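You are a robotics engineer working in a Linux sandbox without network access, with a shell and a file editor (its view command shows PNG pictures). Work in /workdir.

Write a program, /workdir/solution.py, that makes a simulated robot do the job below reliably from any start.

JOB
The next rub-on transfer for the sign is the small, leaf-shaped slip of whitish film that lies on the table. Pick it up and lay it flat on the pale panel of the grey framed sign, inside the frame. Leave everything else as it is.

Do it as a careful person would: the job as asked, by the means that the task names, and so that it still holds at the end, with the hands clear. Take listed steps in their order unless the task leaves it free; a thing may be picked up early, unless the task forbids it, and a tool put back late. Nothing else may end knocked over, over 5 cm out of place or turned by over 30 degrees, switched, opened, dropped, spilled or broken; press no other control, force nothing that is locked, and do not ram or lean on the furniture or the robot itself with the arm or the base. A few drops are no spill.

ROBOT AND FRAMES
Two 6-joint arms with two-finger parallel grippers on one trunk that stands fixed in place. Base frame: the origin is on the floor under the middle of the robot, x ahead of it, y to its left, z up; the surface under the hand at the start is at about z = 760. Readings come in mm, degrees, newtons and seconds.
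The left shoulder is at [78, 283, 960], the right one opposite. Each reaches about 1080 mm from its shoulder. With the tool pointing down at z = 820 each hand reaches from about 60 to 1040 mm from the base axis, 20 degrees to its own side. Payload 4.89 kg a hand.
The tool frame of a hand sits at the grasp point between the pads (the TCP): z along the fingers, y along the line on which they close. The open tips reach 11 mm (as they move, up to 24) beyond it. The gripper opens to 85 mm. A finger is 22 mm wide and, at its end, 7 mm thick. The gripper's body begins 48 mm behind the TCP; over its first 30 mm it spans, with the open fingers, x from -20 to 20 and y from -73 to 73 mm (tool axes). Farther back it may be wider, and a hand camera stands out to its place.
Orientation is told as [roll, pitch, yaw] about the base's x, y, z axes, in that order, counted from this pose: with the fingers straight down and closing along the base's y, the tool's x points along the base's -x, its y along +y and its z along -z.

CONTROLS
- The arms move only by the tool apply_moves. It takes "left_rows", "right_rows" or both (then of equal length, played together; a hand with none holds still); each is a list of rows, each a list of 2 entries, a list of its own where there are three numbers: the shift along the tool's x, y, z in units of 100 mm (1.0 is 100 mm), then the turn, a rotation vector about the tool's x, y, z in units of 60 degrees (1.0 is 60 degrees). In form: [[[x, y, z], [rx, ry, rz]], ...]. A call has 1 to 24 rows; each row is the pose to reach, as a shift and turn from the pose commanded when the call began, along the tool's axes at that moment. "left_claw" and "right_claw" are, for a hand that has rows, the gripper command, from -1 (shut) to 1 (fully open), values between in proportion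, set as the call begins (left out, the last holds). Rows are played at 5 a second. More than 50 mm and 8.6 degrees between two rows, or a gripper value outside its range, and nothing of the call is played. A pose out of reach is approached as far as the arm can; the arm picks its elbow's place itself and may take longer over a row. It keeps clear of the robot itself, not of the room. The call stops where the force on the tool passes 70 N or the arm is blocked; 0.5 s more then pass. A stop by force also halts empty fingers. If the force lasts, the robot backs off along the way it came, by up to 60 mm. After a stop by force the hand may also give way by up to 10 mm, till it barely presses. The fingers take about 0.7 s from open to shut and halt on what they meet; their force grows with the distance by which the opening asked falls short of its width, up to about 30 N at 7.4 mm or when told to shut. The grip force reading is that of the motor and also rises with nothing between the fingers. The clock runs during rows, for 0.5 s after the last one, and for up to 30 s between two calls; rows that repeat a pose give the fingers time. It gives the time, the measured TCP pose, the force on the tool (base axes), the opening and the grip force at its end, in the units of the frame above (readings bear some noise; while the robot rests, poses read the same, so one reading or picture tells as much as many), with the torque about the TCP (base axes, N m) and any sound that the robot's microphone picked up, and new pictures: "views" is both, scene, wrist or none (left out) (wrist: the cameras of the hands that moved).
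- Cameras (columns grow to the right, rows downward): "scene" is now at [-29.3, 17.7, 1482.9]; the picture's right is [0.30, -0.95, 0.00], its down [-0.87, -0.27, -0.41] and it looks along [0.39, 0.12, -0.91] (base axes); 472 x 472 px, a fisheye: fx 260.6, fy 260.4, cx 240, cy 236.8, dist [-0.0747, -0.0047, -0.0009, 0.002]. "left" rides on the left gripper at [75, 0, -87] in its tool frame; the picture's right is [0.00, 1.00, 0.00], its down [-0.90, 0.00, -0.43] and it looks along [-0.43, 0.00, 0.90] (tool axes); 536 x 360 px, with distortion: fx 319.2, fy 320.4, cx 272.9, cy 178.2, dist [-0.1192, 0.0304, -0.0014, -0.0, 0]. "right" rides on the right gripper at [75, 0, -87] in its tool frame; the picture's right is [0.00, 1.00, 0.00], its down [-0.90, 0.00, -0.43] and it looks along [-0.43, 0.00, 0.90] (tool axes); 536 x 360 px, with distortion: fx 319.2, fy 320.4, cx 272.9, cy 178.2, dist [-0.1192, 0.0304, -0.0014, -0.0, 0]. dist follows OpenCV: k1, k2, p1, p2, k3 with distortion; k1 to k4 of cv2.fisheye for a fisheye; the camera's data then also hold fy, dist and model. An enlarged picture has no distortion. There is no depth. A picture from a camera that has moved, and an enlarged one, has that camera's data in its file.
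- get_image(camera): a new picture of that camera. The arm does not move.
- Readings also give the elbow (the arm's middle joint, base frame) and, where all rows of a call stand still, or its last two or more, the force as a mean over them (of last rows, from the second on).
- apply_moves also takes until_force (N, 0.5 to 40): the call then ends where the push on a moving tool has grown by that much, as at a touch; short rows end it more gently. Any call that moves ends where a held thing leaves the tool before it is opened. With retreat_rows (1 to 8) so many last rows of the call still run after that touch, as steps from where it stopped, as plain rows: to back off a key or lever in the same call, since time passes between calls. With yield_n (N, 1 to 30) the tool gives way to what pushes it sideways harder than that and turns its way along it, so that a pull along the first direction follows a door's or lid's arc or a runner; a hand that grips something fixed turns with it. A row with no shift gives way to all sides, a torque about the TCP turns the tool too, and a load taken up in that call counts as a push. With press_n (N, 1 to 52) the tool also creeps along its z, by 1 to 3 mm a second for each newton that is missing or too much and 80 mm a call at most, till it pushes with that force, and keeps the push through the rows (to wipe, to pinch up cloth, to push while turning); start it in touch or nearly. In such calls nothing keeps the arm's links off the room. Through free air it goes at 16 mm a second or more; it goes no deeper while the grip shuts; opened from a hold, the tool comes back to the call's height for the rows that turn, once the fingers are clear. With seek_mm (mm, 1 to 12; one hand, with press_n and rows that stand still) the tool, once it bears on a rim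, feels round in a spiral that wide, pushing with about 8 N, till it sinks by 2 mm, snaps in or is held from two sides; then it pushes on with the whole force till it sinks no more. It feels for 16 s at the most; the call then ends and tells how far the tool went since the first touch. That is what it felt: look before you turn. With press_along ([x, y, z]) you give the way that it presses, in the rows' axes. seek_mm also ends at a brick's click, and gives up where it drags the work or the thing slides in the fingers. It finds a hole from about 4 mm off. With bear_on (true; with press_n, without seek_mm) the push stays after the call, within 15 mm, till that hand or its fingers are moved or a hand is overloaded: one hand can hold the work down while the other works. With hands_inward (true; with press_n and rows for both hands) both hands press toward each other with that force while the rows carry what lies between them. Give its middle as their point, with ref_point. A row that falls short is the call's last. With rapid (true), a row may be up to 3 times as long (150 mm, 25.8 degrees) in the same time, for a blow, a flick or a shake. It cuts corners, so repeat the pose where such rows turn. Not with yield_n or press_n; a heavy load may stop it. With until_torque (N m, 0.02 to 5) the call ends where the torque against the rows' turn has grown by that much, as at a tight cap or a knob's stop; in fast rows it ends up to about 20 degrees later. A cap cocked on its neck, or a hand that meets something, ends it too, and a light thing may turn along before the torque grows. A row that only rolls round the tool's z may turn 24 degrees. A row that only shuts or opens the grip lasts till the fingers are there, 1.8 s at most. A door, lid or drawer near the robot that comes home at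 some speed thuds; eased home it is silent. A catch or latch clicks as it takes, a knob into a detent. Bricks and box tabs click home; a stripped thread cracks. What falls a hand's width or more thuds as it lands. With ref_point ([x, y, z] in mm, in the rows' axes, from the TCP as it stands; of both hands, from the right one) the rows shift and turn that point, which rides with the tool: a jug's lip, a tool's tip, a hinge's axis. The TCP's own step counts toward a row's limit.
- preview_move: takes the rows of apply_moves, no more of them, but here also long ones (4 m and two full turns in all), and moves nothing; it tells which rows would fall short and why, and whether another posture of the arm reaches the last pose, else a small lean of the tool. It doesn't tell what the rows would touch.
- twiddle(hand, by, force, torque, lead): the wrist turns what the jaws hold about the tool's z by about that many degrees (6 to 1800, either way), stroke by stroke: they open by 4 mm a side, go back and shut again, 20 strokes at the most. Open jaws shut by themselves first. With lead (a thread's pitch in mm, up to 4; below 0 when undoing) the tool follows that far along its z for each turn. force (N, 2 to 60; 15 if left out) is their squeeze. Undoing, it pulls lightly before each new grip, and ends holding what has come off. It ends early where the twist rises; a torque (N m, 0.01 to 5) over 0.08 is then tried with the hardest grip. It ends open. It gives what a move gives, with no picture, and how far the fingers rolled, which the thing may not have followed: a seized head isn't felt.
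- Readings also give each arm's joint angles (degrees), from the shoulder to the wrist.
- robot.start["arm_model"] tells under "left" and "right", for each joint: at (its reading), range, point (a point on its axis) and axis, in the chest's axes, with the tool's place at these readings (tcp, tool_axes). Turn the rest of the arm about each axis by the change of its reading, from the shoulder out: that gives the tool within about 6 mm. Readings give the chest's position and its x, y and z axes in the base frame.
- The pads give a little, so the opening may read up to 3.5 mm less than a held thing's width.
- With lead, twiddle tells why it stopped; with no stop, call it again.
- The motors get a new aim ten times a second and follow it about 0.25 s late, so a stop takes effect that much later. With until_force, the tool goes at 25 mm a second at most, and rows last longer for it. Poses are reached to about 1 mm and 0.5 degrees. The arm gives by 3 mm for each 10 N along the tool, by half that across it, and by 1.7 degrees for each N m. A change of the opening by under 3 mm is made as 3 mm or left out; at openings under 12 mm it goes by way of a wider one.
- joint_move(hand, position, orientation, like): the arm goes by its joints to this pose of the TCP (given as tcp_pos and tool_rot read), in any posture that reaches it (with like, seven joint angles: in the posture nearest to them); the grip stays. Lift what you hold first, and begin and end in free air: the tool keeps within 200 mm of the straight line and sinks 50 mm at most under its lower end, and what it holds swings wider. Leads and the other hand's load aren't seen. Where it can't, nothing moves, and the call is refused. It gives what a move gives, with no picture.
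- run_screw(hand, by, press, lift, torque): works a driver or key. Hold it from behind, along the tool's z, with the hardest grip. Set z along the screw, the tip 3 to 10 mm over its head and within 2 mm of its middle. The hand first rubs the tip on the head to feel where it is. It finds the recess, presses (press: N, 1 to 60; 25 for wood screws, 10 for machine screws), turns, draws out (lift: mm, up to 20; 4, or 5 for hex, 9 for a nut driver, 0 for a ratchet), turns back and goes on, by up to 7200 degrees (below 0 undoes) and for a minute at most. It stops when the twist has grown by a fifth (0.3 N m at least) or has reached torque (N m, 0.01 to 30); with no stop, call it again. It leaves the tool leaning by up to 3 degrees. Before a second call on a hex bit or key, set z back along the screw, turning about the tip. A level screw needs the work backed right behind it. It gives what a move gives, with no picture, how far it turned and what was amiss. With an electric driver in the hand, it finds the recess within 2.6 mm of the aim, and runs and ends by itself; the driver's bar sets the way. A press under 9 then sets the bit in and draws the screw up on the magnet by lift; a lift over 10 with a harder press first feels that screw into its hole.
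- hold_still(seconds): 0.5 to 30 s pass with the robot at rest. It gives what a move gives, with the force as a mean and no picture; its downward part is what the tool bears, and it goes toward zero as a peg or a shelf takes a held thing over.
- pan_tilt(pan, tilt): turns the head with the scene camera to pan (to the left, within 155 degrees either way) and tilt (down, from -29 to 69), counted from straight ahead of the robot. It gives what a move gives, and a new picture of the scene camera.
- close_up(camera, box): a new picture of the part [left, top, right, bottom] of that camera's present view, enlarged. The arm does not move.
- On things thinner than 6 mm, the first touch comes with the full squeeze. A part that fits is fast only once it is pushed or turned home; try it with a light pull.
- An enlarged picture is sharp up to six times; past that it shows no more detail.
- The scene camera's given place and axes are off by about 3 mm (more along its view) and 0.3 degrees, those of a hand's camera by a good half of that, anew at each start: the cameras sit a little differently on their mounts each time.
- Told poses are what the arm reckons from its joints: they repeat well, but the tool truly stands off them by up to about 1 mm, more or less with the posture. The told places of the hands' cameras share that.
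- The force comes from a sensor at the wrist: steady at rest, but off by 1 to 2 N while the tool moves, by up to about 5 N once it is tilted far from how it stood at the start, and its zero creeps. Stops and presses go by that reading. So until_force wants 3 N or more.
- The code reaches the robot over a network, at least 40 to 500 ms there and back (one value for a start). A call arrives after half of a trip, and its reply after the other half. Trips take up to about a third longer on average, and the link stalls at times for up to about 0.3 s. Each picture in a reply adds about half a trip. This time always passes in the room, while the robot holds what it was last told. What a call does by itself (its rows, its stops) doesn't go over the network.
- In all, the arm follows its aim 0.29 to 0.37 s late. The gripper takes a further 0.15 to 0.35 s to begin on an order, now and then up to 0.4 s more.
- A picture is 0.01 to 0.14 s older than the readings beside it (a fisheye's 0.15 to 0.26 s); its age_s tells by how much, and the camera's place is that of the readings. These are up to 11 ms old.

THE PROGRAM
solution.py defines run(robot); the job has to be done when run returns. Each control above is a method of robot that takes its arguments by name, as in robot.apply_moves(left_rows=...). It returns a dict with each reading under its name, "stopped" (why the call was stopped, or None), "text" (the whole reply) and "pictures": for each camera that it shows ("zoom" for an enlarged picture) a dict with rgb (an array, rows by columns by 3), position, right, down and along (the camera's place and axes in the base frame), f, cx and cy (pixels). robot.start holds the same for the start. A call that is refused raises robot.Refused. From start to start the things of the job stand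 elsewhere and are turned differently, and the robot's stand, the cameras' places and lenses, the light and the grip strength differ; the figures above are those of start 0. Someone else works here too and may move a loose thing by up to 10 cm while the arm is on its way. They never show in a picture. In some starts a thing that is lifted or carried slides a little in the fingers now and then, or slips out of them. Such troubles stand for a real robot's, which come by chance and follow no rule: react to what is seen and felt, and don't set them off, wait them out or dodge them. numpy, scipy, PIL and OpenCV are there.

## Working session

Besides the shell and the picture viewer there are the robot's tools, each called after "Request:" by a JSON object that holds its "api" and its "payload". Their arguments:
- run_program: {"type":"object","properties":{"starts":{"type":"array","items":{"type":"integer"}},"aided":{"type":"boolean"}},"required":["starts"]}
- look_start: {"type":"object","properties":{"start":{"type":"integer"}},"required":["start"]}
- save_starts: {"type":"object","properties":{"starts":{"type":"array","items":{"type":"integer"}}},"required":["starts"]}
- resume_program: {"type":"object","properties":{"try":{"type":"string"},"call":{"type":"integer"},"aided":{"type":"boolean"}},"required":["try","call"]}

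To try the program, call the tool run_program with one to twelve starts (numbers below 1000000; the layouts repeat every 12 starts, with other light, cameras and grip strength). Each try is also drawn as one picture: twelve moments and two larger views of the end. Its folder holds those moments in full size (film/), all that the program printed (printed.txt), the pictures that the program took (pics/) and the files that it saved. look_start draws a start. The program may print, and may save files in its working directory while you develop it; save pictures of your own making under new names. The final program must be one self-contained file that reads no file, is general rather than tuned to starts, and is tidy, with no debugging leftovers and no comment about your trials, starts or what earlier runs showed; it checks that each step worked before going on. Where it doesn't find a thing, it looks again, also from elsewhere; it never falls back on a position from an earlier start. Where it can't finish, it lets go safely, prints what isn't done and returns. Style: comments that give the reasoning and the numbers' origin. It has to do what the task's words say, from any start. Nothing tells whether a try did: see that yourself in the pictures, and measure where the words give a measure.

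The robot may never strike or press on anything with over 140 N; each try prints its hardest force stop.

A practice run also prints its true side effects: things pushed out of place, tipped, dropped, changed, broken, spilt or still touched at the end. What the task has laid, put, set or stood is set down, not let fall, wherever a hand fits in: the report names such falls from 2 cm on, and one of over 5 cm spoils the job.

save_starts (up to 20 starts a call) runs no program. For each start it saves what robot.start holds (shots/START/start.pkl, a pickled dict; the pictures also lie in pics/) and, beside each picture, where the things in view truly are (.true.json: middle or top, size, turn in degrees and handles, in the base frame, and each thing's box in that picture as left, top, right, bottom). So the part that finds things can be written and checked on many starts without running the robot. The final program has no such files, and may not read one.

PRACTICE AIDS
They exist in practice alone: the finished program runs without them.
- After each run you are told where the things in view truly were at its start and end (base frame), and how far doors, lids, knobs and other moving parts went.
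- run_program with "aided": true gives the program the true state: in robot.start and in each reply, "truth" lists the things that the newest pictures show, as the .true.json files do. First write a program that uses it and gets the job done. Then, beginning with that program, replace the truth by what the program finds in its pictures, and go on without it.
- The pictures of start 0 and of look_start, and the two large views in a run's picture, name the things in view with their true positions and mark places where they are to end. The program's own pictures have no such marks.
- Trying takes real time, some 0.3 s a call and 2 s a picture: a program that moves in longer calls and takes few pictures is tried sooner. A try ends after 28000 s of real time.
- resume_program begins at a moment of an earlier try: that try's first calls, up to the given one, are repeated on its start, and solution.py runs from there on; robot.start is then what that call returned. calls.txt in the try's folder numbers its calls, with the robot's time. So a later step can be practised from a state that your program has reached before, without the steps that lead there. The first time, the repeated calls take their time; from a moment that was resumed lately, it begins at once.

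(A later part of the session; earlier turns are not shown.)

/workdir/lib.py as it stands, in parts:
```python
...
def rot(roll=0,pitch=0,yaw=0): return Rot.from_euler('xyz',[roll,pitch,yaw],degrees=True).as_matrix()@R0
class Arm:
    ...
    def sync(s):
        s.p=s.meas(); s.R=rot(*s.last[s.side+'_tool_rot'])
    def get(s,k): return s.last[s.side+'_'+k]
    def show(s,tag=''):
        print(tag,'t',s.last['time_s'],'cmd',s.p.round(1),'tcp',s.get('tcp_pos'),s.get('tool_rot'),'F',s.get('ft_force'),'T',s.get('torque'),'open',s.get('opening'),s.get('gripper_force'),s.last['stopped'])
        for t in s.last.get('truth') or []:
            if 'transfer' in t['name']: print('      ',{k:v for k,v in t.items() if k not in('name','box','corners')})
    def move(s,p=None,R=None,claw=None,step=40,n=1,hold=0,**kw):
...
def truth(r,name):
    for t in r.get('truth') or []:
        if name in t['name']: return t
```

Request:
{"api": "run_program", "payload": {"starts": [0], "aided": true}}

```text
start 0: the program ran to its end; ended at 17 s after 11 calls; force stops 0; side effects: none; picture: runs/004_start0/film.png
truly, at the start (base frame, mm): olive sprig transfer middle [800.0, -100.0, 760.0], its own corners [[800.0, -87.0, 760.0], [764.0, -116.0, 760.0], [833.0, -102.0, 760.0], [838.0, -83.0, 760.0]], 100% lying open; sign panel top [1019.0, -75.0, 767.0], turned -94.0 degrees; burnisher middle [675.0, -303.0, 765.0], turned -90.0 degrees; bare wood plaque middle [910.0, 370.0, 766.0], turned -87.0 degrees; old wood plaque middle [900.0, 565.0, 766.0], turned -94.0 degrees; white backing board middle [933.0, 168.0, 761.0], turned -77.0 degrees; paint brush middle [1015.0, 370.0, 767.0], turned 88.0 degrees; hot glue gun middle [920.0, -505.0, 775.0],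 turned -90.0 degrees; silicone glue mat middle [925.0, -520.0, 761.0], turned -88.0 degrees; printout middle [1001.0, 204.0, 763.0], its own corners [[941.0, 279.0, 763.0], [944.0, 127.0, 763.0], [1060.0, 129.0, 763.0], [1057.0, 281.0, 761.0]], 100% lying open
truly, at the end (base frame, mm): olive sprig transfer middle [800.0, -100.0, 760.0], its own corners [[800.0, -87.0, 760.0], [764.0, -116.0, 760.0], [833.0, -102.0, 760.0], [838.0, -83.0, 760.0]], 100% lying open; sign panel top [1019.0, -75.0, 767.0], turned -94.0 degrees; framed sign middle [1019.0, -75.0, 767.0], turned -94.0 degrees; white backing board middle [933.0, 168.0, 761.0], turned -77.0 degrees; metal word middle [1158.0, -179.0, 761.0], turned -114.0 degrees; printout middle [1001.0, 204.0, 763.0], its own corners [[941.0, 279.0, 763.0], [944.0, 127.0, 763.0], [1060.0, 129.0, 763.0], [1057.0, 281.0, 761.0]], 100% lying open; bare wood plaque middle [910.0, 370.0, 766.0], turned -87.0 degrees; wooden heart middle [1072.0, -401.0, 762.0], turned -70.0 degrees; pencil middle [1215.0, -270.0, 764.0], turned -82.0 degrees; old wood plaque middle [900.0, 565.0, 766.0], turned -94.0 degrees; ruler middle [1285.0, -120.0, 761.0], turned -88.0 degrees; paint brush middle [1015.0, 370.0, 767.0], turned 88.0 degrees; small bowl middle [1270.0, 100.0, 783.0], turned -90.0 degrees; lid middle [1110.0, 300.0, 839.0], turned -100.0 degrees
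 830.] tcp [800.1, -99.4, 829.5] [0.0, -0.1, -0.1] F [0.2, 0.0, 0.6] T [-0.01, 0.03, 0.02] open 39.9 0.1 None
       {'centre': [800.0, -100.0, 760.0], 'top_z': 760.0, 'own_corners': [[800.0, -87.0, 760.0], [764.0, -116.0, 760.0], [833.0, -102.0, 760.0], [838.0, -83.0, 760.0]], 'lies_open': 1.0}
 t 10.7 cmd [ 800. -100.  830.] tcp [800.1, -99.4, 829.5] [0.0, -0.1, -0.1] F [0.3, 0.0, 0.5] T [0.0, 0.04, 0.02] open 19.9 0.1 None
       {'centre': [800.0, -100.0, 760.0], 'top_z': 760.0, 'own_corners': [[800.0, -87.0, 760.0], [764.0, -116.0, 760.0], [833.0, -102.0, 760.0], [838.0, -83.0, 760.0]], 'lies_open': 1.0}
 t 12.8 cmd [ 800. -100.  830.] tcp [800.1, -99.4, 829.5] [0.0, -0.1, -0.1] F [0.3, 0.0, 0.3] T [-0.01, 0.04, 0.02] open 12.0 0.1 None
       {'centre': [800.0, -100.0, 760.0], 'top_z': 760.0, 'own_corners': [[800.0, -87.0, 760.0], [764.0, -116.0, 760.0], [833.0, -102.0, 760.0], [838.0, -83.0, 760.0]], 'lies_open': 1.0}
 t 14.9 cmd [ 800. -100.  830.] tcp [800.1, -99.4, 829.5] [0.0, -0.1, -0.1] F [0.3, -0.1, 0.3] T [0.0, 0.04, 0.02] open 0.0 22.9 None
       {'centre': [800.0, -100.0, 760.0], 'top_z': 760.0, 'own_corners': [[800.0, -87.0, 760.0], [764.0, -116.0, 760.0], [833.0, -102.0, 760.0], [838.0, -83.0, 760.0]], 'lies_open': 1.0}
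 t 16.7 cmd [959. -75. 967.] tcp [898.8, -84.1, 915.8] [0.0, -0.3, -0.1] F [-0.4, 0.2, -0.1] T [-0.03, -0.05, 0.0] open 84.8 0.0 None
       {'centre': [800.0, -100.0, 760.0], 'top_z': 760.0, 'own_corners': [[800.0, -87.0, 760.0], [764.0, -116.0, 760.0], [833.0, -102.0, 760.0], [838.0, -83.0, 760.0]], 'lies_open': 1.0}
time_s: 16.7
left_tcp_pos: [676.3, 365.5, 1029.4]
left_tool_rot: [0.0, 0.0, 0.0]
left_ft_force: [0.3, 0.3, 0.0]
left_torque: [-0.04, 0.04, -0.01]
left_opening: 85.3
left_gripper_force: 0.0
left_joint angles: [-7.4, 16.9, 0.0, 87.1, 104.0, 90.0, -7.5]
left_elbow: [184.0, 428.9, 1367.0]
right_tcp_pos: [898.8, -84.1, 915.8]
right_tool_rot: [0.0, -0.3, -0.1]
right_ft_force: [-0.4, 0.2, -0.1]
right_torque: [-0.03, -0.05, 0.0]
right_opening: 84.8
right_gripper_force: 0.0
right_joint angles: [13.3, 74.3, 0.0, 3.5, 78.1, 90.1, 13.4]
right_elbow: [456.8, -319.0, 1075.1]
right hand out of reach, approached as far as the arm can: row 4 (row 4: joint 3 at its end (1 is at the shoulder); short by 10.0 mm and 0.0 degrees)
right joints allow a turn about the tool's z of: [160.0, -180.0]
chest position: [-0.1, -0.1, 960.0]
chest axes: [[1.0, 0.0, -0.0001], [0.0, 1.0, 0.0], [0.0001, 0.0, 1.0]]
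head pan, tilt: [-8.0, 38.0]
```

```bash
cd /workdir; ls runs/004_start0 runs/004_start0/pics; head -3 runs/004_start0/printed.txt; cat > mont.py <<'E'
import sys,numpy as np
from PIL import Image
# usage: mont.py out cols height files...
out,cols,h=sys.argv[1],int(sys.argv[2]),int(sys.argv[3])
ims=[Image.open(f).convert('RGB') for f in sys.argv[4:]]
ims=[i.resize((round(i.width*h/i.height),h),Image.LANCZOS) for i in ims]
w=max(i.width for i in ims); rows=-(-len(ims)//cols)
M=Image.new('RGB',(w*cols,h*rows))
for k,i in enumerate(ims): M.paste(i,(k%cols*w,k//cols*h))
M.save(out)
E
python3 mont.py pics/m.png 3 360 $(ls runs/004_start0/pics/*.png | tail -10 | grep -v XXX)
```

```text
runs/004_start0:
calls.txt
film
film.png
pics
printed.txt
solution.py

runs/004_start0/pics:
000_left.json
000_left.png
000_right.json
000_right.png
000_scene.json
000_scene.png
001_scene.json
001_scene.png
002_zoom.json
002_zoom.png
003_right.json
003_right.png
004_right.json
004_right.png
005_zoom.json
005_zoom.png
006_right.json
006_right.png
008_right.json
008_right.png
009_right.json
009_right.png
010_right.json
010_right.png
012_right.json
012_right.png
013_zoom.json
013_zoom.png
{'position': array([-6.0000e-01, -1.2000e+01,  1.5192e+03]), 'right': array([-0.1394, -0.9902,  0.    ]), 'down': array([-0.6102,  0.0859, -0.7876]), 'along': array([ 0.7799, -0.1098, -0.6162]), 'f': 695.6, 'cx': 274.2, 'cy': 212.6, 'age_s': 0.22} (472, 472, 3)
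 t 4.0 cmd [ 800. -100.  960.] tcp [799.6, -99.5, 959.6] [-0.1, 0.1, -0.1] F [0.2, -0.2, -0.2] T [0.05, 0.01, 0.01] open 85.3 0.1 None
       {'centre': [800.0, -100.0, 760.0], 'top_z': 760.0, 'own_corners': [[800.0, -87.0, 760.0], [764.0, -116.0, 760.0], [833.0, -102.0, 760.0], [838.0, -83.0, 760.0]], 'lies_open': 1.0}
```

View /workdir/pics/m.png

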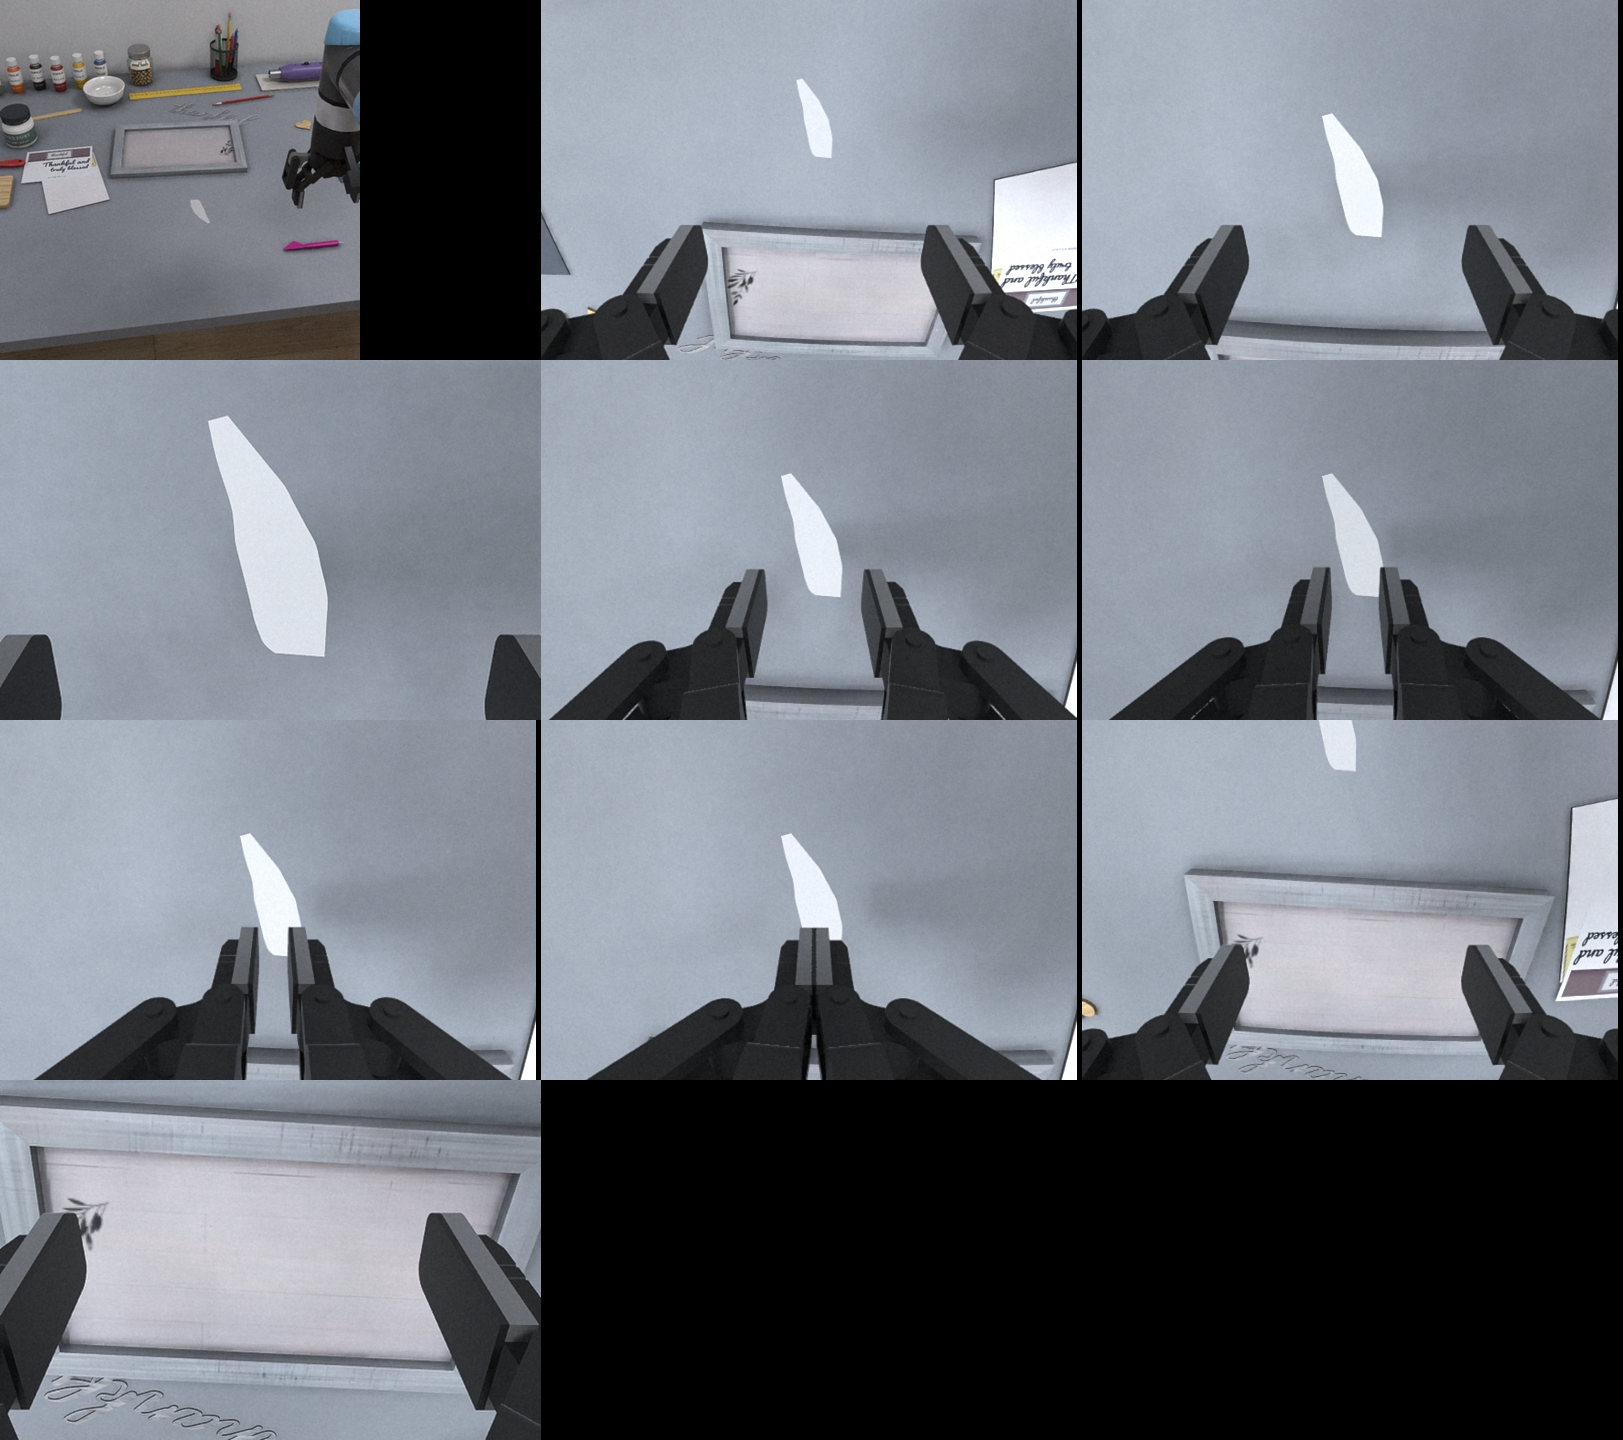

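```bash
cd /workdir; cat >> lib.py <<'E'
def rays(pic,uv):
    uv=np.array(uv,float).reshape(-1,1,2)
    K=np.array([[pic['f'],0,pic['cx']],[0,pic.get('fy',pic['f']),pic['cy']],[0,0,1]])
    k=pic.get('dist')
    if pic.get('model')=='fisheye': n=cv2.fisheye.undistortPoints(uv,K,np.array(k,float))
    else: n=cv2.undistortPoints(uv,K,None if k is None else np.array(k,float))
    n=n.reshape(-1,2)
    return n[:,:1]*pic['right']+n[:,1:]*pic['down']+pic['along']
def onplane(pic,uv,z):
    d=rays(pic,uv); o=np.array(pic['position']); return o+d*((z-o[2])/d[:,2:])
E
python3 -c "
from lib import *
for s in range(12):
    d=pickle.load(open(f'shots/{s}/start.pkl','rb'))
    for c in ('left','right'):
        p=d['pictures'][c]; im=cv2.GaussianBlur(p['rgb'].astype(float),(0,0),1); o=[]
        for u in (200,270,340):
            w=(im[:,u,0]-im[:,u,2])>5
            if w[0]: o.append(onplane(p,[u,np.argmin(w)],760)[0].round())
        print(s,c,o)
"
cat > e2.py <<'E'
def run(robot):
    A=Arm(robot,'right')
    c=np.array([800,-100,760.]); u=np.array([np.cos(.33),np.sin(.33),0])
    q=c+u*15+[0,1,0]
    A.move(q+[0,0,60],rot(yaw=19),claw=0,views='wrist'); A.show()
    A.move(q+[0,0,30]); A.show()
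    A.move(q+[0,0,15],n=15,until_force=3,views='wrist'); A.show('touch'); print(A.last['text'].split('head pan')[1])
    A.move(A.p+[-50,0,0],n=8,press_n=4,views='wrist'); A.show('drag'); print(A.last['text'].split('head pan')[1])
    A.move(A.p+[-100,0,0],rot(),n=12,press_n=4,views='wrist'); A.show('drag')
    A.move(A.p+[0,0,40],views='wrist'); A.show('up')
E
cat lib.py e2.py > solution.py
```

```text
0 left []
0 right [array([ 541., -343.,  760.]), array([ 541., -284.,  760.]), array([ 542., -225.,  760.])]
1 left [array([542.,  51., 760.]), array([542., 128., 760.]), array([541., 205., 760.])]
1 right [array([ 538., -340.,  760.]), array([ 538., -275.,  760.]), array([ 538., -211.,  760.])]
2 left []
2 right []
3 left []
3 right [array([ 490., -257.,  760.]), array([ 490., -197.,  760.]), array([ 489., -137.,  760.])]
4 left []
4 right []
5 left [array([540., 131., 760.]), array([540., 196., 760.]), array([540., 261., 760.])]
5 right [array([ 535., -281.,  760.]), array([ 535., -202.,  760.]), array([ 535., -123.,  760.])]
6 left [array([539., 174., 760.]), array([540., 241., 760.]), array([539., 307., 760.])]
6 right [array([ 543., -308.,  760.]), array([ 543., -239.,  760.]), array([ 542., -171.,  760.])]
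7 left []
7 right [array([ 488., -267.,  760.]), array([ 488., -204.,  760.]), array([ 487., -142.,  760.])]
8 left [array([492., 145., 760.]), array([492., 211., 760.]), array([491., 277., 760.])]
8 right []
9 left [array([540., 170., 760.]), array([540., 233., 760.]), array([540., 296., 760.])]
9 right []
10 left [array([539., 193., 760.]), array([540., 272., 760.]), array([539., 350., 760.])]
10 right [array([ 539., -332.,  760.]), array([ 539., -251.,  760.]), array([ 539., -169.,  760.])]
11 left []
11 right [array([ 537., -342.,  760.]), array([ 537., -271.,  760.]), array([ 537., -200.,  760.])]
```

Request:
{"api": "run_program", "payload": {"starts": [0], "aided": true}}

```text
start 0: the program ran to its end; ended at 13 s after 6 calls; force stops 0; side effects: none; picture: runs/005_start0/film.png
truly, at the start (base frame, mm): olive sprig transfer middle [800.0, -100.0, 760.0], its own corners [[800.0, -87.0, 760.0], [764.0, -116.0, 760.0], [833.0, -102.0, 760.0], [838.0, -83.0, 760.0]], 100% lying open; sign panel top [1019.0, -75.0, 767.0], turned -94.0 degrees; burnisher middle [675.0, -303.0, 765.0], turned -90.0 degrees; bare wood plaque middle [910.0, 370.0, 766.0], turned -87.0 degrees; old wood plaque middle [900.0, 565.0, 766.0], turned -94.0 degrees; white backing board middle [933.0, 168.0, 761.0], turned -77.0 degrees; paint brush middle [1015.0, 370.0, 767.0], turned 88.0 degrees; hot glue gun middle [920.0, -505.0, 775.0], turned -90.0 degrees; silicone glue mat middle [925.0, -520.0, 761.0], turned -88.0 degrees; printout middle [1001.0, 204.0, 763.0], its own corners [[941.0, 279.0, 763.0], [944.0, 127.0, 763.0], [1060.0, 129.0, 763.0], [1057.0, 281.0, 761.0]], 100% lying open
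truly, at the end (base frame, mm): olive sprig transfer middle [800.0, -100.0, 760.0], its own corners [[800.0, -87.0, 760.0], [764.0, -116.0, 760.0], [833.0, -102.0, 760.0], [838.0, -83.0, 760.0]], 100% lying open; sign panel top [1019.0, -75.0, 767.0], turned -94.0 degrees; burnisher middle [675.0, -303.0, 765.0], turned -90.0 degrees; bare wood plaque middle [910.0, 370.0, 766.0], turned -87.0 degrees; framed sign middle [1019.0, -75.0, 767.0], turned -94.0 degrees; white backing board middle [933.0, 168.0, 761.0], turned -77.0 degrees; old wood plaque middle [900.0, 565.0, 766.0], turned -94.0 degrees; paint brush middle [1015.0, 370.0, 767.0], turned 88.0 degrees; printout middle [1001.0, 204.0, 763.0], its own corners [[941.0, 279.0, 763.0], [944.0, 127.0, 763.0], [1060.0, 129.0, 763.0], [1057.0, 281.0, 761.0]], 100% lying open
 t 2.4 cmd [814.2 -94.1 820. ] tcp [813.6, -93.5, 819.5] [-0.1, 0.1, 18.9] F [-0.3, 0.3, -0.2] T [-0.03, -0.05, 0.01] open 0.0 23.2 None
       {'centre': [800.0, -100.0, 760.0], 'top_z': 760.0, 'own_corners': [[800.0, -87.0, 760.0], [764.0, -116.0, 760.0], [833.0, -102.0, 760.0], [838.0, -83.0, 760.0]], 'lies_open': 1.0}
 t 3.5 cmd [814.2 -94.1 790. ] tcp [813.9, -93.8, 789.6] [-0.1, -0.1, 18.9] F [0.3, 0.0, 0.0] T [-0.01, 0.03, 0.02] open 0.0 22.5 None
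       {'centre': [800.0, -100.0, 760.0], 'top_z': 760.0, 'own_corners': [[800.0, -87.0, 760.0], [764.0, -116.0, 760.0], [833.0, -102.0, 760.0], [838.0, -83.0, 760.0]], 'lies_open': 1.0}
touch t 5.5 cmd [813.7 -93.9 784.7] tcp [813.7, -93.9, 784.7] [-0.1, -0.1, 18.9] F [0.6, -0.1, 0.6] T [0.01, 0.07, 0.02] open 0.0 22.7 stopped in row 7 (right hand): the force on the tool changed by as much as was asked; the commanded pose now lies on the row's line, as far along as the tool got
       {'centre': [800.0, -100.0, 760.0], 'top_z': 760.0, 'own_corners': [[800.0, -87.0, 760.0], [764.0, -116.0, 760.0], [833.0, -102.0, 760.0], [838.0, -83.0, 760.0]], 'lies_open': 1.0}
, tilt: [17.3, 66.0]
stopped in row 7 (right hand): the force on the tool changed by as much as was asked; the commanded pose now lies on the row's line, as far along as the tool got
drag t 8.0 cmd [764.7 -94.  783.9] tcp [764.7, -94.0, 783.9] [-0.1, -0.3, 18.9] F [2.7, 0.3, 3.9] T [-0.02, 0.04, 0.01] open 0.0 22.6 None
       {'centre': [800.0, -100.0, 760.0], 'top_z': 760.0, 'own_corners': [[800.0, -87.0, 760.0], [764.0, -116.0, 760.0], [833.0, -102.0, 760.0], [838.0, -83.0, 760.0]], 'lies_open': 1.0}
, tilt: [17.3, 66.0]
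drag t 11.3 cmd [664.9 -93.8 784.1] tcp [664.9, -93.8, 784.1] [-0.1, 0.1, 0.2] F [3.4, 0.2, 4.6] T [0.03, -0.03, 0.0] open 0.0 22.9 None
       {'centre': [800.0, -100.0, 760.0], 'top_z': 760.0, 'own_corners': [[800.0, -87.0, 760.0], [764.0, -116.0, 760.0], [833.0, -102.0, 760.0], [838.0, -83.0, 760.0]], 'lies_open': 1.0}
up t 12.6 cmd [664.9 -93.8 824.1] tcp [664.1, -94.2, 822.0] [-0.1, 0.3, 0.2] F [0.0, 0.2, -0.4] T [-0.02, 0.0, -0.01] open 0.0 22.7 None
       {'centre': [800.0, -100.0, 760.0], 'top_z': 760.0, 'own_corners': [[800.0, -87.0, 760.0], [764.0, -116.0, 760.0], [833.0, -102.0, 760.0], [838.0, -83.0, 760.0]], 'lies_open': 1.0}
```

View /workdir/runs/005_start0/film.png

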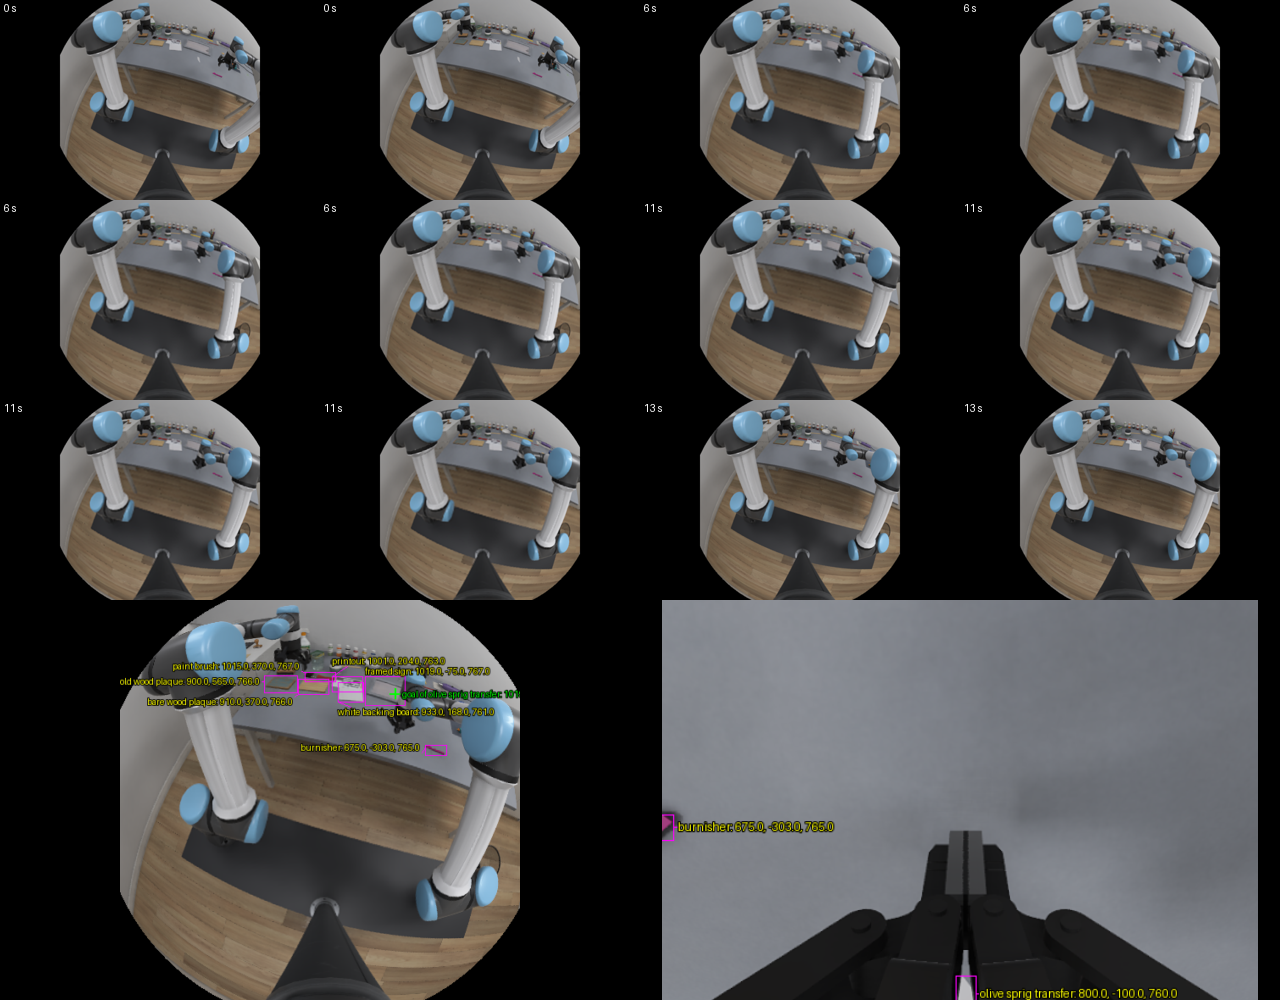

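```bash
cd /workdir; python3 mont.py pics/m.png 3 360 $(ls runs/005_start0/pics/*.png | grep -v 000_); cat runs/005_start0/calls.txt | cut -c1-200
```

```text
1 2.4 s apply_moves
2 3.5 s apply_moves
3 5.5 s apply_moves
4 8.0 s apply_moves
5 11.3 s apply_moves
6 12.6 s apply_moves
```

View /workdir/pics/m.png

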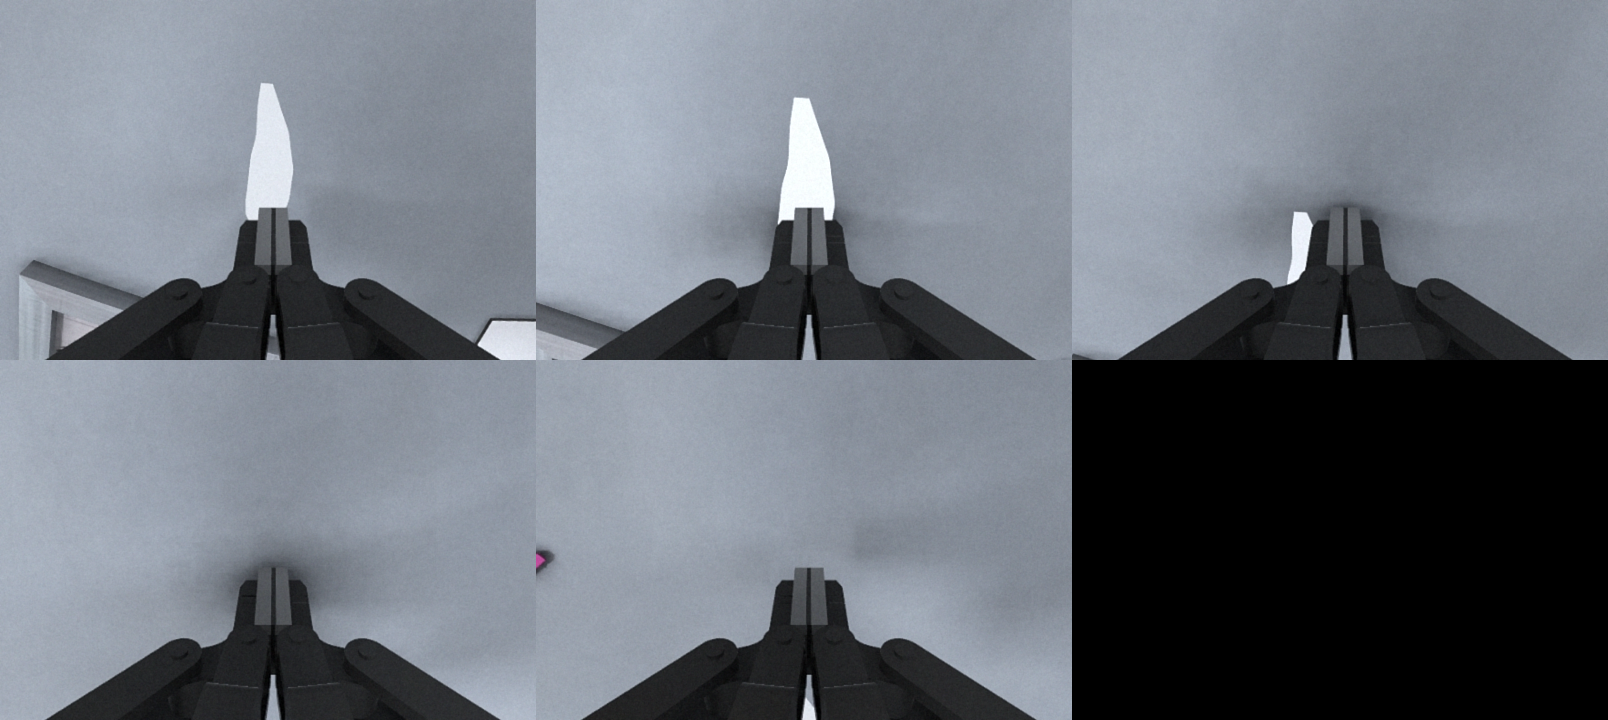

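```bash
cd /workdir; cat > e3.py <<'E'
def film(A):
    t=truth(A.last,'transfer'); oc=np.array(t['own_corners']); c=np.array(t['centre'])
    u=(oc[2]+oc[3])/2-oc[1]; u[2]=0; u/=np.linalg.norm(u)
    return c,u,np.degrees(np.arctan2(u[1],u[0]))
def run(robot):
    A=Arm(robot,'right')
    for claw,F,d in ((0,10,[-20,0,0]),(0,22,[-20,0,0]),(6,6,[-20,0,0]),(6,15,[0,20,0]),(0,2,[0,-20,0])):
        c,u,yaw=film(A)
        q=c+u*10
        A.move(q+[0,0,32],rot(yaw=yaw),claw=claw,hold=5)
        A.move(q+[0,0,15],n=15,until_force=3)
        A.move(hold=5,press_n=F)
        A.move(A.p+d,n=10,press_n=F); A.show(f'drag {claw} {F}')
        A.move(A.p+[0,0,40],views='wrist'); A.show('up')
E
cat lib.py e3.py > solution.py
```

```text
(no output)
```

Request:
{"api": "run_program", "payload": {"starts": [0], "aided": true}}

```text
start 0: the program ran to its end; ended at 49 s after 25 calls; force stops 1, the hardest at 70 N; side effects: none; picture: runs/006_start0/film.png
truly, at the start (base frame, mm): olive sprig transfer middle [800.0, -100.0, 760.0], its own corners [[800.0, -87.0, 760.0], [764.0, -116.0, 760.0], [833.0, -102.0, 760.0], [838.0, -83.0, 760.0]], 100% lying open; sign panel top [1019.0, -75.0, 767.0], turned -94.0 degrees; burnisher middle [675.0, -303.0, 765.0], turned -90.0 degrees; bare wood plaque middle [910.0, 370.0, 766.0], turned -87.0 degrees; old wood plaque middle [900.0, 565.0, 766.0], turned -94.0 degrees; white backing board middle [933.0, 168.0, 761.0], turned -77.0 degrees; paint brush middle [1015.0, 370.0, 767.0], turned 88.0 degrees; hot glue gun middle [920.0, -505.0, 775.0], turned -90.0 degrees; silicone glue mat middle [925.0, -520.0, 761.0], turned -88.0 degrees; printout middle [1001.0, 204.0, 763.0], its own corners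 [[941.0, 279.0, 763.0], [944.0, 127.0, 763.0], [1060.0, 129.0, 763.0], [1057.0, 281.0, 761.0]], 100% lying open
truly, at the end (base frame, mm): olive sprig transfer middle [800.0, -100.0, 760.0], its own corners [[800.0, -87.0, 760.0], [764.0, -116.0, 760.0], [833.0, -102.0, 760.0], [838.0, -83.0, 760.0]], 100% lying open; sign panel top [1019.0, -75.0, 767.0], turned -94.0 degrees; framed sign middle [1019.0, -75.0, 767.0], turned -94.0 degrees; burnisher middle [675.0, -303.0, 765.0], turned -90.0 degrees; white backing board middle [933.0, 168.0, 761.0], turned -77.0 degrees; bare wood plaque middle [910.0, 370.0, 766.0], turned -87.0 degrees; printout middle [1001.0, 204.0, 763.0], its own corners [[941.0, 279.0, 763.0], [944.0, 127.0, 763.0], [1060.0, 129.0, 763.0], [1057.0, 281.0, 761.0]], 100% lying open; old wood plaque middle [900.0, 565.0, 766.0], turned -94.0 degrees; paint brush middle [1015.0, 370.0, 767.0], turned 88.0 degrees
.05] open 0.0 22.4 None
       {'centre': [800.0, -100.0, 760.0], 'top_z': 760.0, 'own_corners': [[800.0, -87.0, 760.0], [764.0, -116.0, 760.0], [833.0, -102.0, 760.0], [838.0, -83.0, 760.0]], 'lies_open': 1.0}
up t 21.1 cmd [794.2 -97.3 824.7] tcp [787.1, -96.9, 810.5] [0.3, 0.8, 18.6] F [0.3, 0.0, -0.6] T [0.0, 0.04, 0.0] open 0.0 22.4 None
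       {'centre': [800.0, -100.0, 760.0], 'top_z': 760.0, 'own_corners': [[800.0, -87.0, 760.0], [764.0, -116.0, 760.0], [833.0, -102.0, 760.0], [838.0, -83.0, 760.0]], 'lies_open': 1.0}
drag 6 6 t 28.5 cmd [779.9 -96.6 785.1] tcp [779.9, -96.6, 785.1] [0.1, 0.9, 18.2] F [5.6, 0.2, 6.3] T [0.0, -0.11, 0.02] open 6.1 0.2 None
       {'centre': [800.0, -100.0, 760.0], 'top_z': 760.0, 'own_corners': [[800.0, -87.0, 760.0], [764.0, -116.0, 760.0], [833.0, -102.0, 760.0], [838.0, -83.0, 760.0]], 'lies_open': 1.0}
up t 29.5 cmd [779.9 -96.6 825.1] tcp [778.0, -96.9, 821.0] [0.3, 1.5, 18.2] F [-0.2, 0.1, -0.3] T [0.0, -0.02, 0.0] open 6.1 0.0 None
       {'centre': [800.0, -100.0, 760.0], 'top_z': 760.0, 'own_corners': [[800.0, -87.0, 760.0], [764.0, -116.0, 760.0], [833.0, -102.0, 760.0], [838.0, -83.0, 760.0]], 'lies_open': 1.0}
drag 6 15 t 38.3 cmd [809.3 -81.6 784.8] tcp [809.3, -81.6, 784.8] [-0.6, 0.6, 17.9] F [0.0, -10.9, 14.6] T [-0.38, -0.01, -0.04] open 7.6 5.4 None
       {'centre': [800.0, -100.0, 760.0], 'top_z': 760.0, 'own_corners': [[800.0, -87.0, 760.0], [764.0, -116.0, 760.0], [833.0, -102.0, 760.0], [838.0, -83.0, 760.0]], 'lies_open': 1.0}
up t 39.3 cmd [809.3 -81.6 824.8] tcp [807.6, -77.4, 815.8] [0.3, 0.8, 18.1] F [0.0, 0.0, -0.1] T [0.01, -0.01, 0.01] open 6.1 0.2 None
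       {'centre': [800.0, -100.0, 760.0], 'top_z': 760.0, 'own_corners': [[800.0, -87.0, 760.0], [764.0, -116.0, 760.0], [833.0, -102.0, 760.0], [838.0, -83.0, 760.0]], 'lies_open': 1.0}
drag 0 2 t 47.5 cmd [ 808.  -112.6  784.7] tcp [808.0, -112.6, 784.7] [0.9, 0.2, 18.2] F [0.5, 2.5, 2.8] T [-0.03, 0.07, 0.01] open 0.0 24.0 None
       {'centre': [800.0, -100.0, 760.0], 'top_z': 760.0, 'own_corners': [[800.0, -87.0, 760.0], [764.0, -116.0, 760.0], [833.0, -102.0, 760.0], [838.0, -83.0, 760.0]], 'lies_open': 1.0}
up t 48.5 cmd [ 808.  -112.6  824.7] tcp [807.5, -113.4, 823.0] [0.8, 0.3, 18.2] F [0.1, 0.3, -0.4] T [-0.03, 0.01, 0.01] open 0.0 24.5 None
       {'centre': [800.0, -100.0, 760.0], 'top_z': 760.0, 'own_corners': [[800.0, -87.0, 760.0], [764.0, -116.0, 760.0], [833.0, -102.0, 760.0], [838.0, -83.0, 760.0]], 'lies_open': 1.0}
```

```bash
cd /workdir; grep -v centre runs/006_start0/printed.txt | head -4; python3 mont.py pics/m.png 3 300 $(ls runs/006_start0/pics/*.png | grep -v 000_)
```

```text
drag 0 10 t 10.7 cmd [792.6 -96.4 784.6] tcp [792.6, -96.4, 784.6] [-0.4, -0.8, 17.9] F [6.6, 0.5, 8.8] T [-0.04, -0.12, 0.01] open 0.0 23.1 None
up t 11.9 cmd [792.6 -96.4 824.6] tcp [790.0, -97.0, 818.6] [-0.2, -0.2, 17.9] F [0.2, 0.3, -0.3] T [-0.04, 0.03, 0.0] open 0.0 22.8 None
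drag 0 22 t 20.1 cmd [794.2 -97.3 784.7] tcp [794.2, -97.3, 784.7] [-0.1, -0.8, 18.6] F [17.0, 0.0, 22.3] T [-0.07, -0.32, 0.05] open 0.0 22.4 None
up t 21.1 cmd [794.2 -97.3 824.7] tcp [787.1, -96.9, 810.5] [0.3, 0.8, 18.6] F [0.3, 0.0, -0.6] T [0.0, 0.04, 0.0] open 0.0 22.4 None
```

View /workdir/pics/m.png

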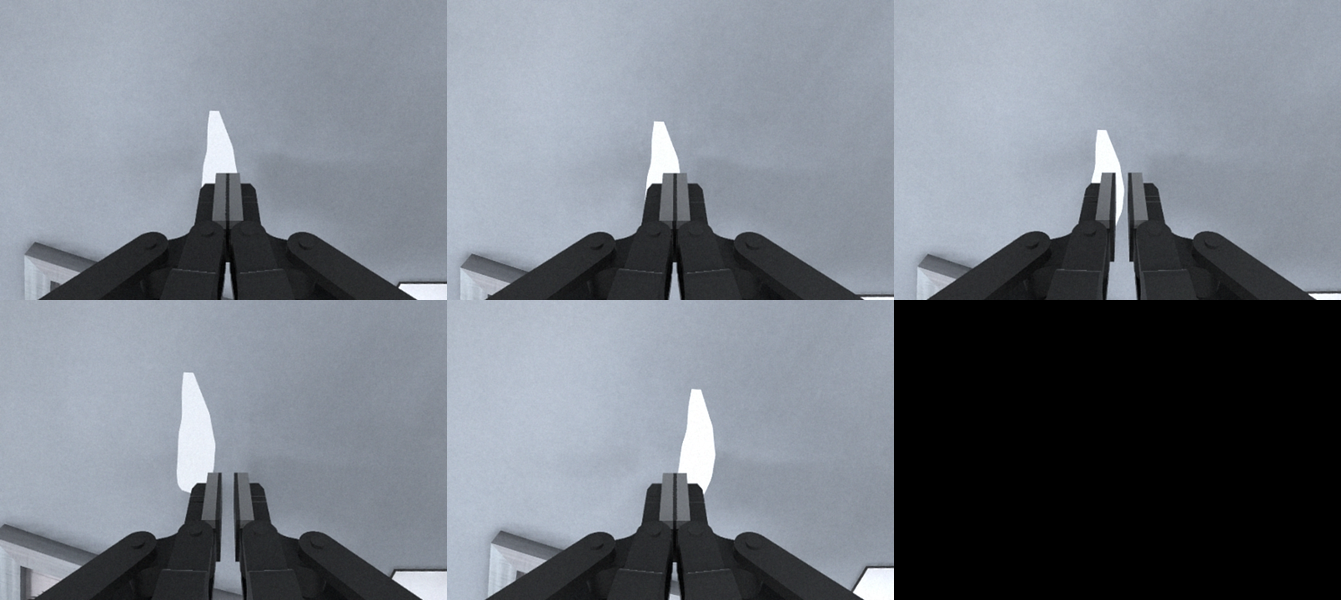

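```bash
cd /workdir; cat >> lib.py <<'E'
def film(A):
    t=truth(A.last,'transfer'); oc=np.array(t['own_corners']); c=np.array(t['centre'])
    u=(oc[2]+oc[3])/2-oc[1]; u[2]=0; u/=np.linalg.norm(u)
    return c,u,np.degrees(np.arctan2(u[1],u[0]))
def tail(A):
    t=A.last['text'].split('head pan')[1].split('\n',1)
    if len(t)>1: print('   >>',t[1])
E
cat > e4.py <<'E'
def run(robot):
    A=Arm(robot,'right')
    c,u,yaw=film(A)
    q=c+u*8+[0,2,0]
    A.move(q+[0,0,32],rot(yaw=yaw-90),claw=30,hold=3,views='wrist')
    A.move(q+[0,0,15],n=15,until_force=3); A.show('touch')
    A.move(hold=5,press_n=5); A.show('press')
    for o in (24,18,12,0):
        A.move(hold=5,press_n=5,claw=o,views='wrist'); A.show(f'close {o}'); tail(A)
    A.move(A.p+[0,0,20],views='wrist'); A.show('up'); tail(A)
    A.sync()
    A.move(claw=30,hold=5,views='wrist'); A.show('open'); tail(A)
E
cat lib.py e4.py > solution.py
```

```text
(no output)
```

Request:
{"api": "run_program", "payload": {"starts": [0], "aided": true}}

```text
start 0: the program ran to its end; ended at 22 s after 9 calls; force stops 0; side effects: none; picture: runs/007_start0/film.png
truly, at the start (base frame, mm): olive sprig transfer middle [800.0, -100.0, 760.0], its own corners [[800.0, -87.0, 760.0], [764.0, -116.0, 760.0], [833.0, -102.0, 760.0], [838.0, -83.0, 760.0]], 100% lying open; sign panel top [1019.0, -75.0, 767.0], turned -94.0 degrees; burnisher middle [675.0, -303.0, 765.0], turned -90.0 degrees; bare wood plaque middle [910.0, 370.0, 766.0], turned -87.0 degrees; old wood plaque middle [900.0, 565.0, 766.0], turned -94.0 degrees; white backing board middle [933.0, 168.0, 761.0], turned -77.0 degrees; paint brush middle [1015.0, 370.0, 767.0], turned 88.0 degrees; hot glue gun middle [920.0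, -505.0, 775.0], turned -90.0 degrees; silicone glue mat middle [925.0, -520.0, 761.0], turned -88.0 degrees; printout middle [1001.0, 204.0, 763.0], its own corners [[941.0, 279.0, 763.0], [944.0, 127.0, 763.0], [1060.0, 129.0, 763.0], [1057.0, 281.0, 761.0]], 100% lying open
truly, at the end (base frame, mm): olive sprig transfer middle [800.0, -100.0, 760.0], its own corners [[800.0, -87.0, 760.0], [764.0, -116.0, 760.0], [833.0, -102.0, 760.0], [838.0, -83.0, 760.0]], 100% lying open; framed sign middle [1019.0, -75.0, 767.0], turned -94.0 degrees; burnisher middle [675.0, -303.0, 765.0], turned -90.0 degrees; white backing board middle [933.0, 168.0, 761.0], turned -77.0 degrees; bare wood plaque middle [910.0, 370.0, 766.0], turned -87.0 degrees; printout middle [1001.0, 204.0, 763.0], its own corners [[941.0, 279.0, 763.0], [944.0, 127.0, 763.0], [1060.0, 129.0, 763.0], [1057.0, 281.0, 761.0]], 100% lying open; old wood plaque middle [900.0, 565.0, 766.0], turned -94.0 degrees; paint brush middle [1015.0, 370.0, 767.0], turned 88.0 degrees
 got
       {'centre': [800.0, -100.0, 760.0], 'top_z': 760.0, 'own_corners': [[800.0, -87.0, 760.0], [764.0, -116.0, 760.0], [833.0, -102.0, 760.0], [838.0, -83.0, 760.0]], 'lies_open': 1.0}
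press t 7.7 cmd [807.6 -95.6 784.2] tcp [807.6, -95.6, 784.2] [0.0, 0.0, -71.6] F [-0.8, -0.5, 4.5] T [-0.01, 0.07, 0.01] open 30.4 0.1 None
       {'centre': [800.0, -100.0, 760.0], 'top_z': 760.0, 'own_corners': [[800.0, -87.0, 760.0], [764.0, -116.0, 760.0], [833.0, -102.0, 760.0], [838.0, -83.0, 760.0]], 'lies_open': 1.0}
close 24 t 10.1 cmd [807.8 -95.5 784.7] tcp [807.8, -95.5, 784.7] [0.1, 0.0, -71.6] F [-0.7, -0.2, 5.0] T [-0.04, 0.03, 0.02] open 22.9 1.5 None
       {'centre': [800.0, -100.0, 760.0], 'top_z': 760.0, 'own_corners': [[800.0, -87.0, 760.0], [764.0, -116.0, 760.0], [833.0, -102.0, 760.0], [838.0, -83.0, 760.0]], 'lies_open': 1.0}
close 18 t 12.6 cmd [808.2 -95.4 784.8] tcp [808.2, -95.4, 784.8] [0.1, 0.0, -71.6] F [-1.5, -0.2, 5.9] T [-0.07, 0.06, 0.01] open 17.6 1.3 None
       {'centre': [800.0, -100.0, 760.0], 'top_z': 760.0, 'own_corners': [[800.0, -87.0, 760.0], [764.0, -116.0, 760.0], [833.0, -102.0, 760.0], [838.0, -83.0, 760.0]], 'lies_open': 1.0}
close 12 t 15.1 cmd [808.2 -95.4 784.9] tcp [808.2, -95.4, 784.9] [0.1, -0.1, -71.6] F [-1.3, -0.4, 4.4] T [-0.03, 0.01, 0.0] open 10.7 0.8 None
       {'centre': [800.0, -100.0, 760.0], 'top_z': 760.0, 'own_corners': [[800.0, -87.0, 760.0], [764.0, -116.0, 760.0], [833.0, -102.0, 760.0], [838.0, -83.0, 760.0]], 'lies_open': 1.0}
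close 0 t 18.2 cmd [807.7 -95.6 784.5] tcp [807.7, -95.6, 784.5] [0.2, -0.1, -71.6] F [-1.1, -0.2, 6.6] T [-0.05, 0.07, 0.0] open 0.0 23.6 None
       {'centre': [800.0, -100.0, 760.0], 'top_z': 760.0, 'own_corners': [[800.0, -87.0, 760.0], [764.0, -116.0, 760.0], [833.0, -102.0, 760.0], [838.0, -83.0, 760.0]], 'lies_open': 1.0}
up t 19.3 cmd [807.7 -95.6 804.5] tcp [807.3, -95.8, 801.9] [0.2, -0.1, -71.6] F [0.3, -0.1, -0.1] T [0.01, 0.04, 0.01] open 0.0 24.6 None
       {'centre': [800.0, -100.0, 760.0], 'top_z': 760.0, 'own_corners': [[800.0, -87.0, 760.0], [764.0, -116.0, 760.0], [833.0, -102.0, 760.0], [838.0, -83.0, 760.0]], 'lies_open': 1.0}
open t 22.2 cmd [807.3 -95.8 801.9] tcp [807.3, -95.8, 801.9] [0.2, -0.1, -71.6] F [0.2, 0.4, -0.5] T [-0.05, 0.04, 0.0] open 30.0 0.1 None
       {'centre': [800.0, -100.0, 760.0], 'top_z': 760.0, 'own_corners': [[800.0, -87.0, 760.0], [764.0, -116.0, 760.0], [833.0, -102.0, 760.0], [838.0, -83.0, 760.0]], 'lies_open': 1.0}
```

```bash
cd /workdir; d=$(ls -d runs/*/ | tail -1); head -8 $d/printed.txt; python3 mont.py pics/m.png 3 300 $(ls $d/pics/*.png | grep -v 000_)
```

```text
touch t 5.7 cmd [807.6 -95.6 784.3] tcp [807.6, -95.6, 784.3] [0.0, 0.0, -71.6] F [-0.1, -0.3, 1.1] T [0.03, 0.0, 0.02] open 30.4 0.0 stopped in row 9 (right hand): the force on the tool changed by as much as was asked; the commanded pose now lies on the row's line, as far along as the tool got
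       {'centre': [800.0, -100.0, 760.0], 'top_z': 760.0, 'own_corners': [[800.0, -87.0, 760.0], [764.0, -116.0, 760.0], [833.0, -102.0, 760.0], [838.0, -83.0, 760.0]], 'lies_open': 1.0}
press t 7.7 cmd [807.6 -95.6 784.2] tcp [807.6, -95.6, 784.2] [0.0, 0.0, -71.6] F [-0.8, -0.5, 4.5] T [-0.01, 0.07, 0.01] open 30.4 0.1 None
       {'centre': [800.0, -100.0, 760.0], 'top_z': 760.0, 'own_corners': [[800.0, -87.0, 760.0], [764.0, -116.0, 760.0], [833.0, -102.0, 760.0], [838.0, -83.0, 760.0]], 'lies_open': 1.0}
close 24 t 10.1 cmd [807.8 -95.5 784.7] tcp [807.8, -95.5, 784.7] [0.1, 0.0, -71.6] F [-0.7, -0.2, 5.0] T [-0.04, 0.03, 0.02] open 22.9 1.5 None
       {'centre': [800.0, -100.0, 760.0], 'top_z': 760.0, 'own_corners': [[800.0, -87.0, 760.0], [764.0, -116.0, 760.0], [833.0, -102.0, 760.0], [838.0, -83.0, 760.0]], 'lies_open': 1.0}
close 18 t 12.6 cmd [808.2 -95.4 784.8] tcp [808.2, -95.4, 784.8] [0.1, 0.0, -71.6] F [-1.5, -0.2, 5.9] T [-0.07, 0.06, 0.01] open 17.6 1.3 None
       {'centre': [800.0, -100.0, 760.0], 'top_z': 760.0, 'own_corners': [[800.0, -87.0, 760.0], [764.0, -116.0, 760.0], [833.0, -102.0, 760.0], [838.0, -83.0, 760.0]], 'lies_open': 1.0}
```

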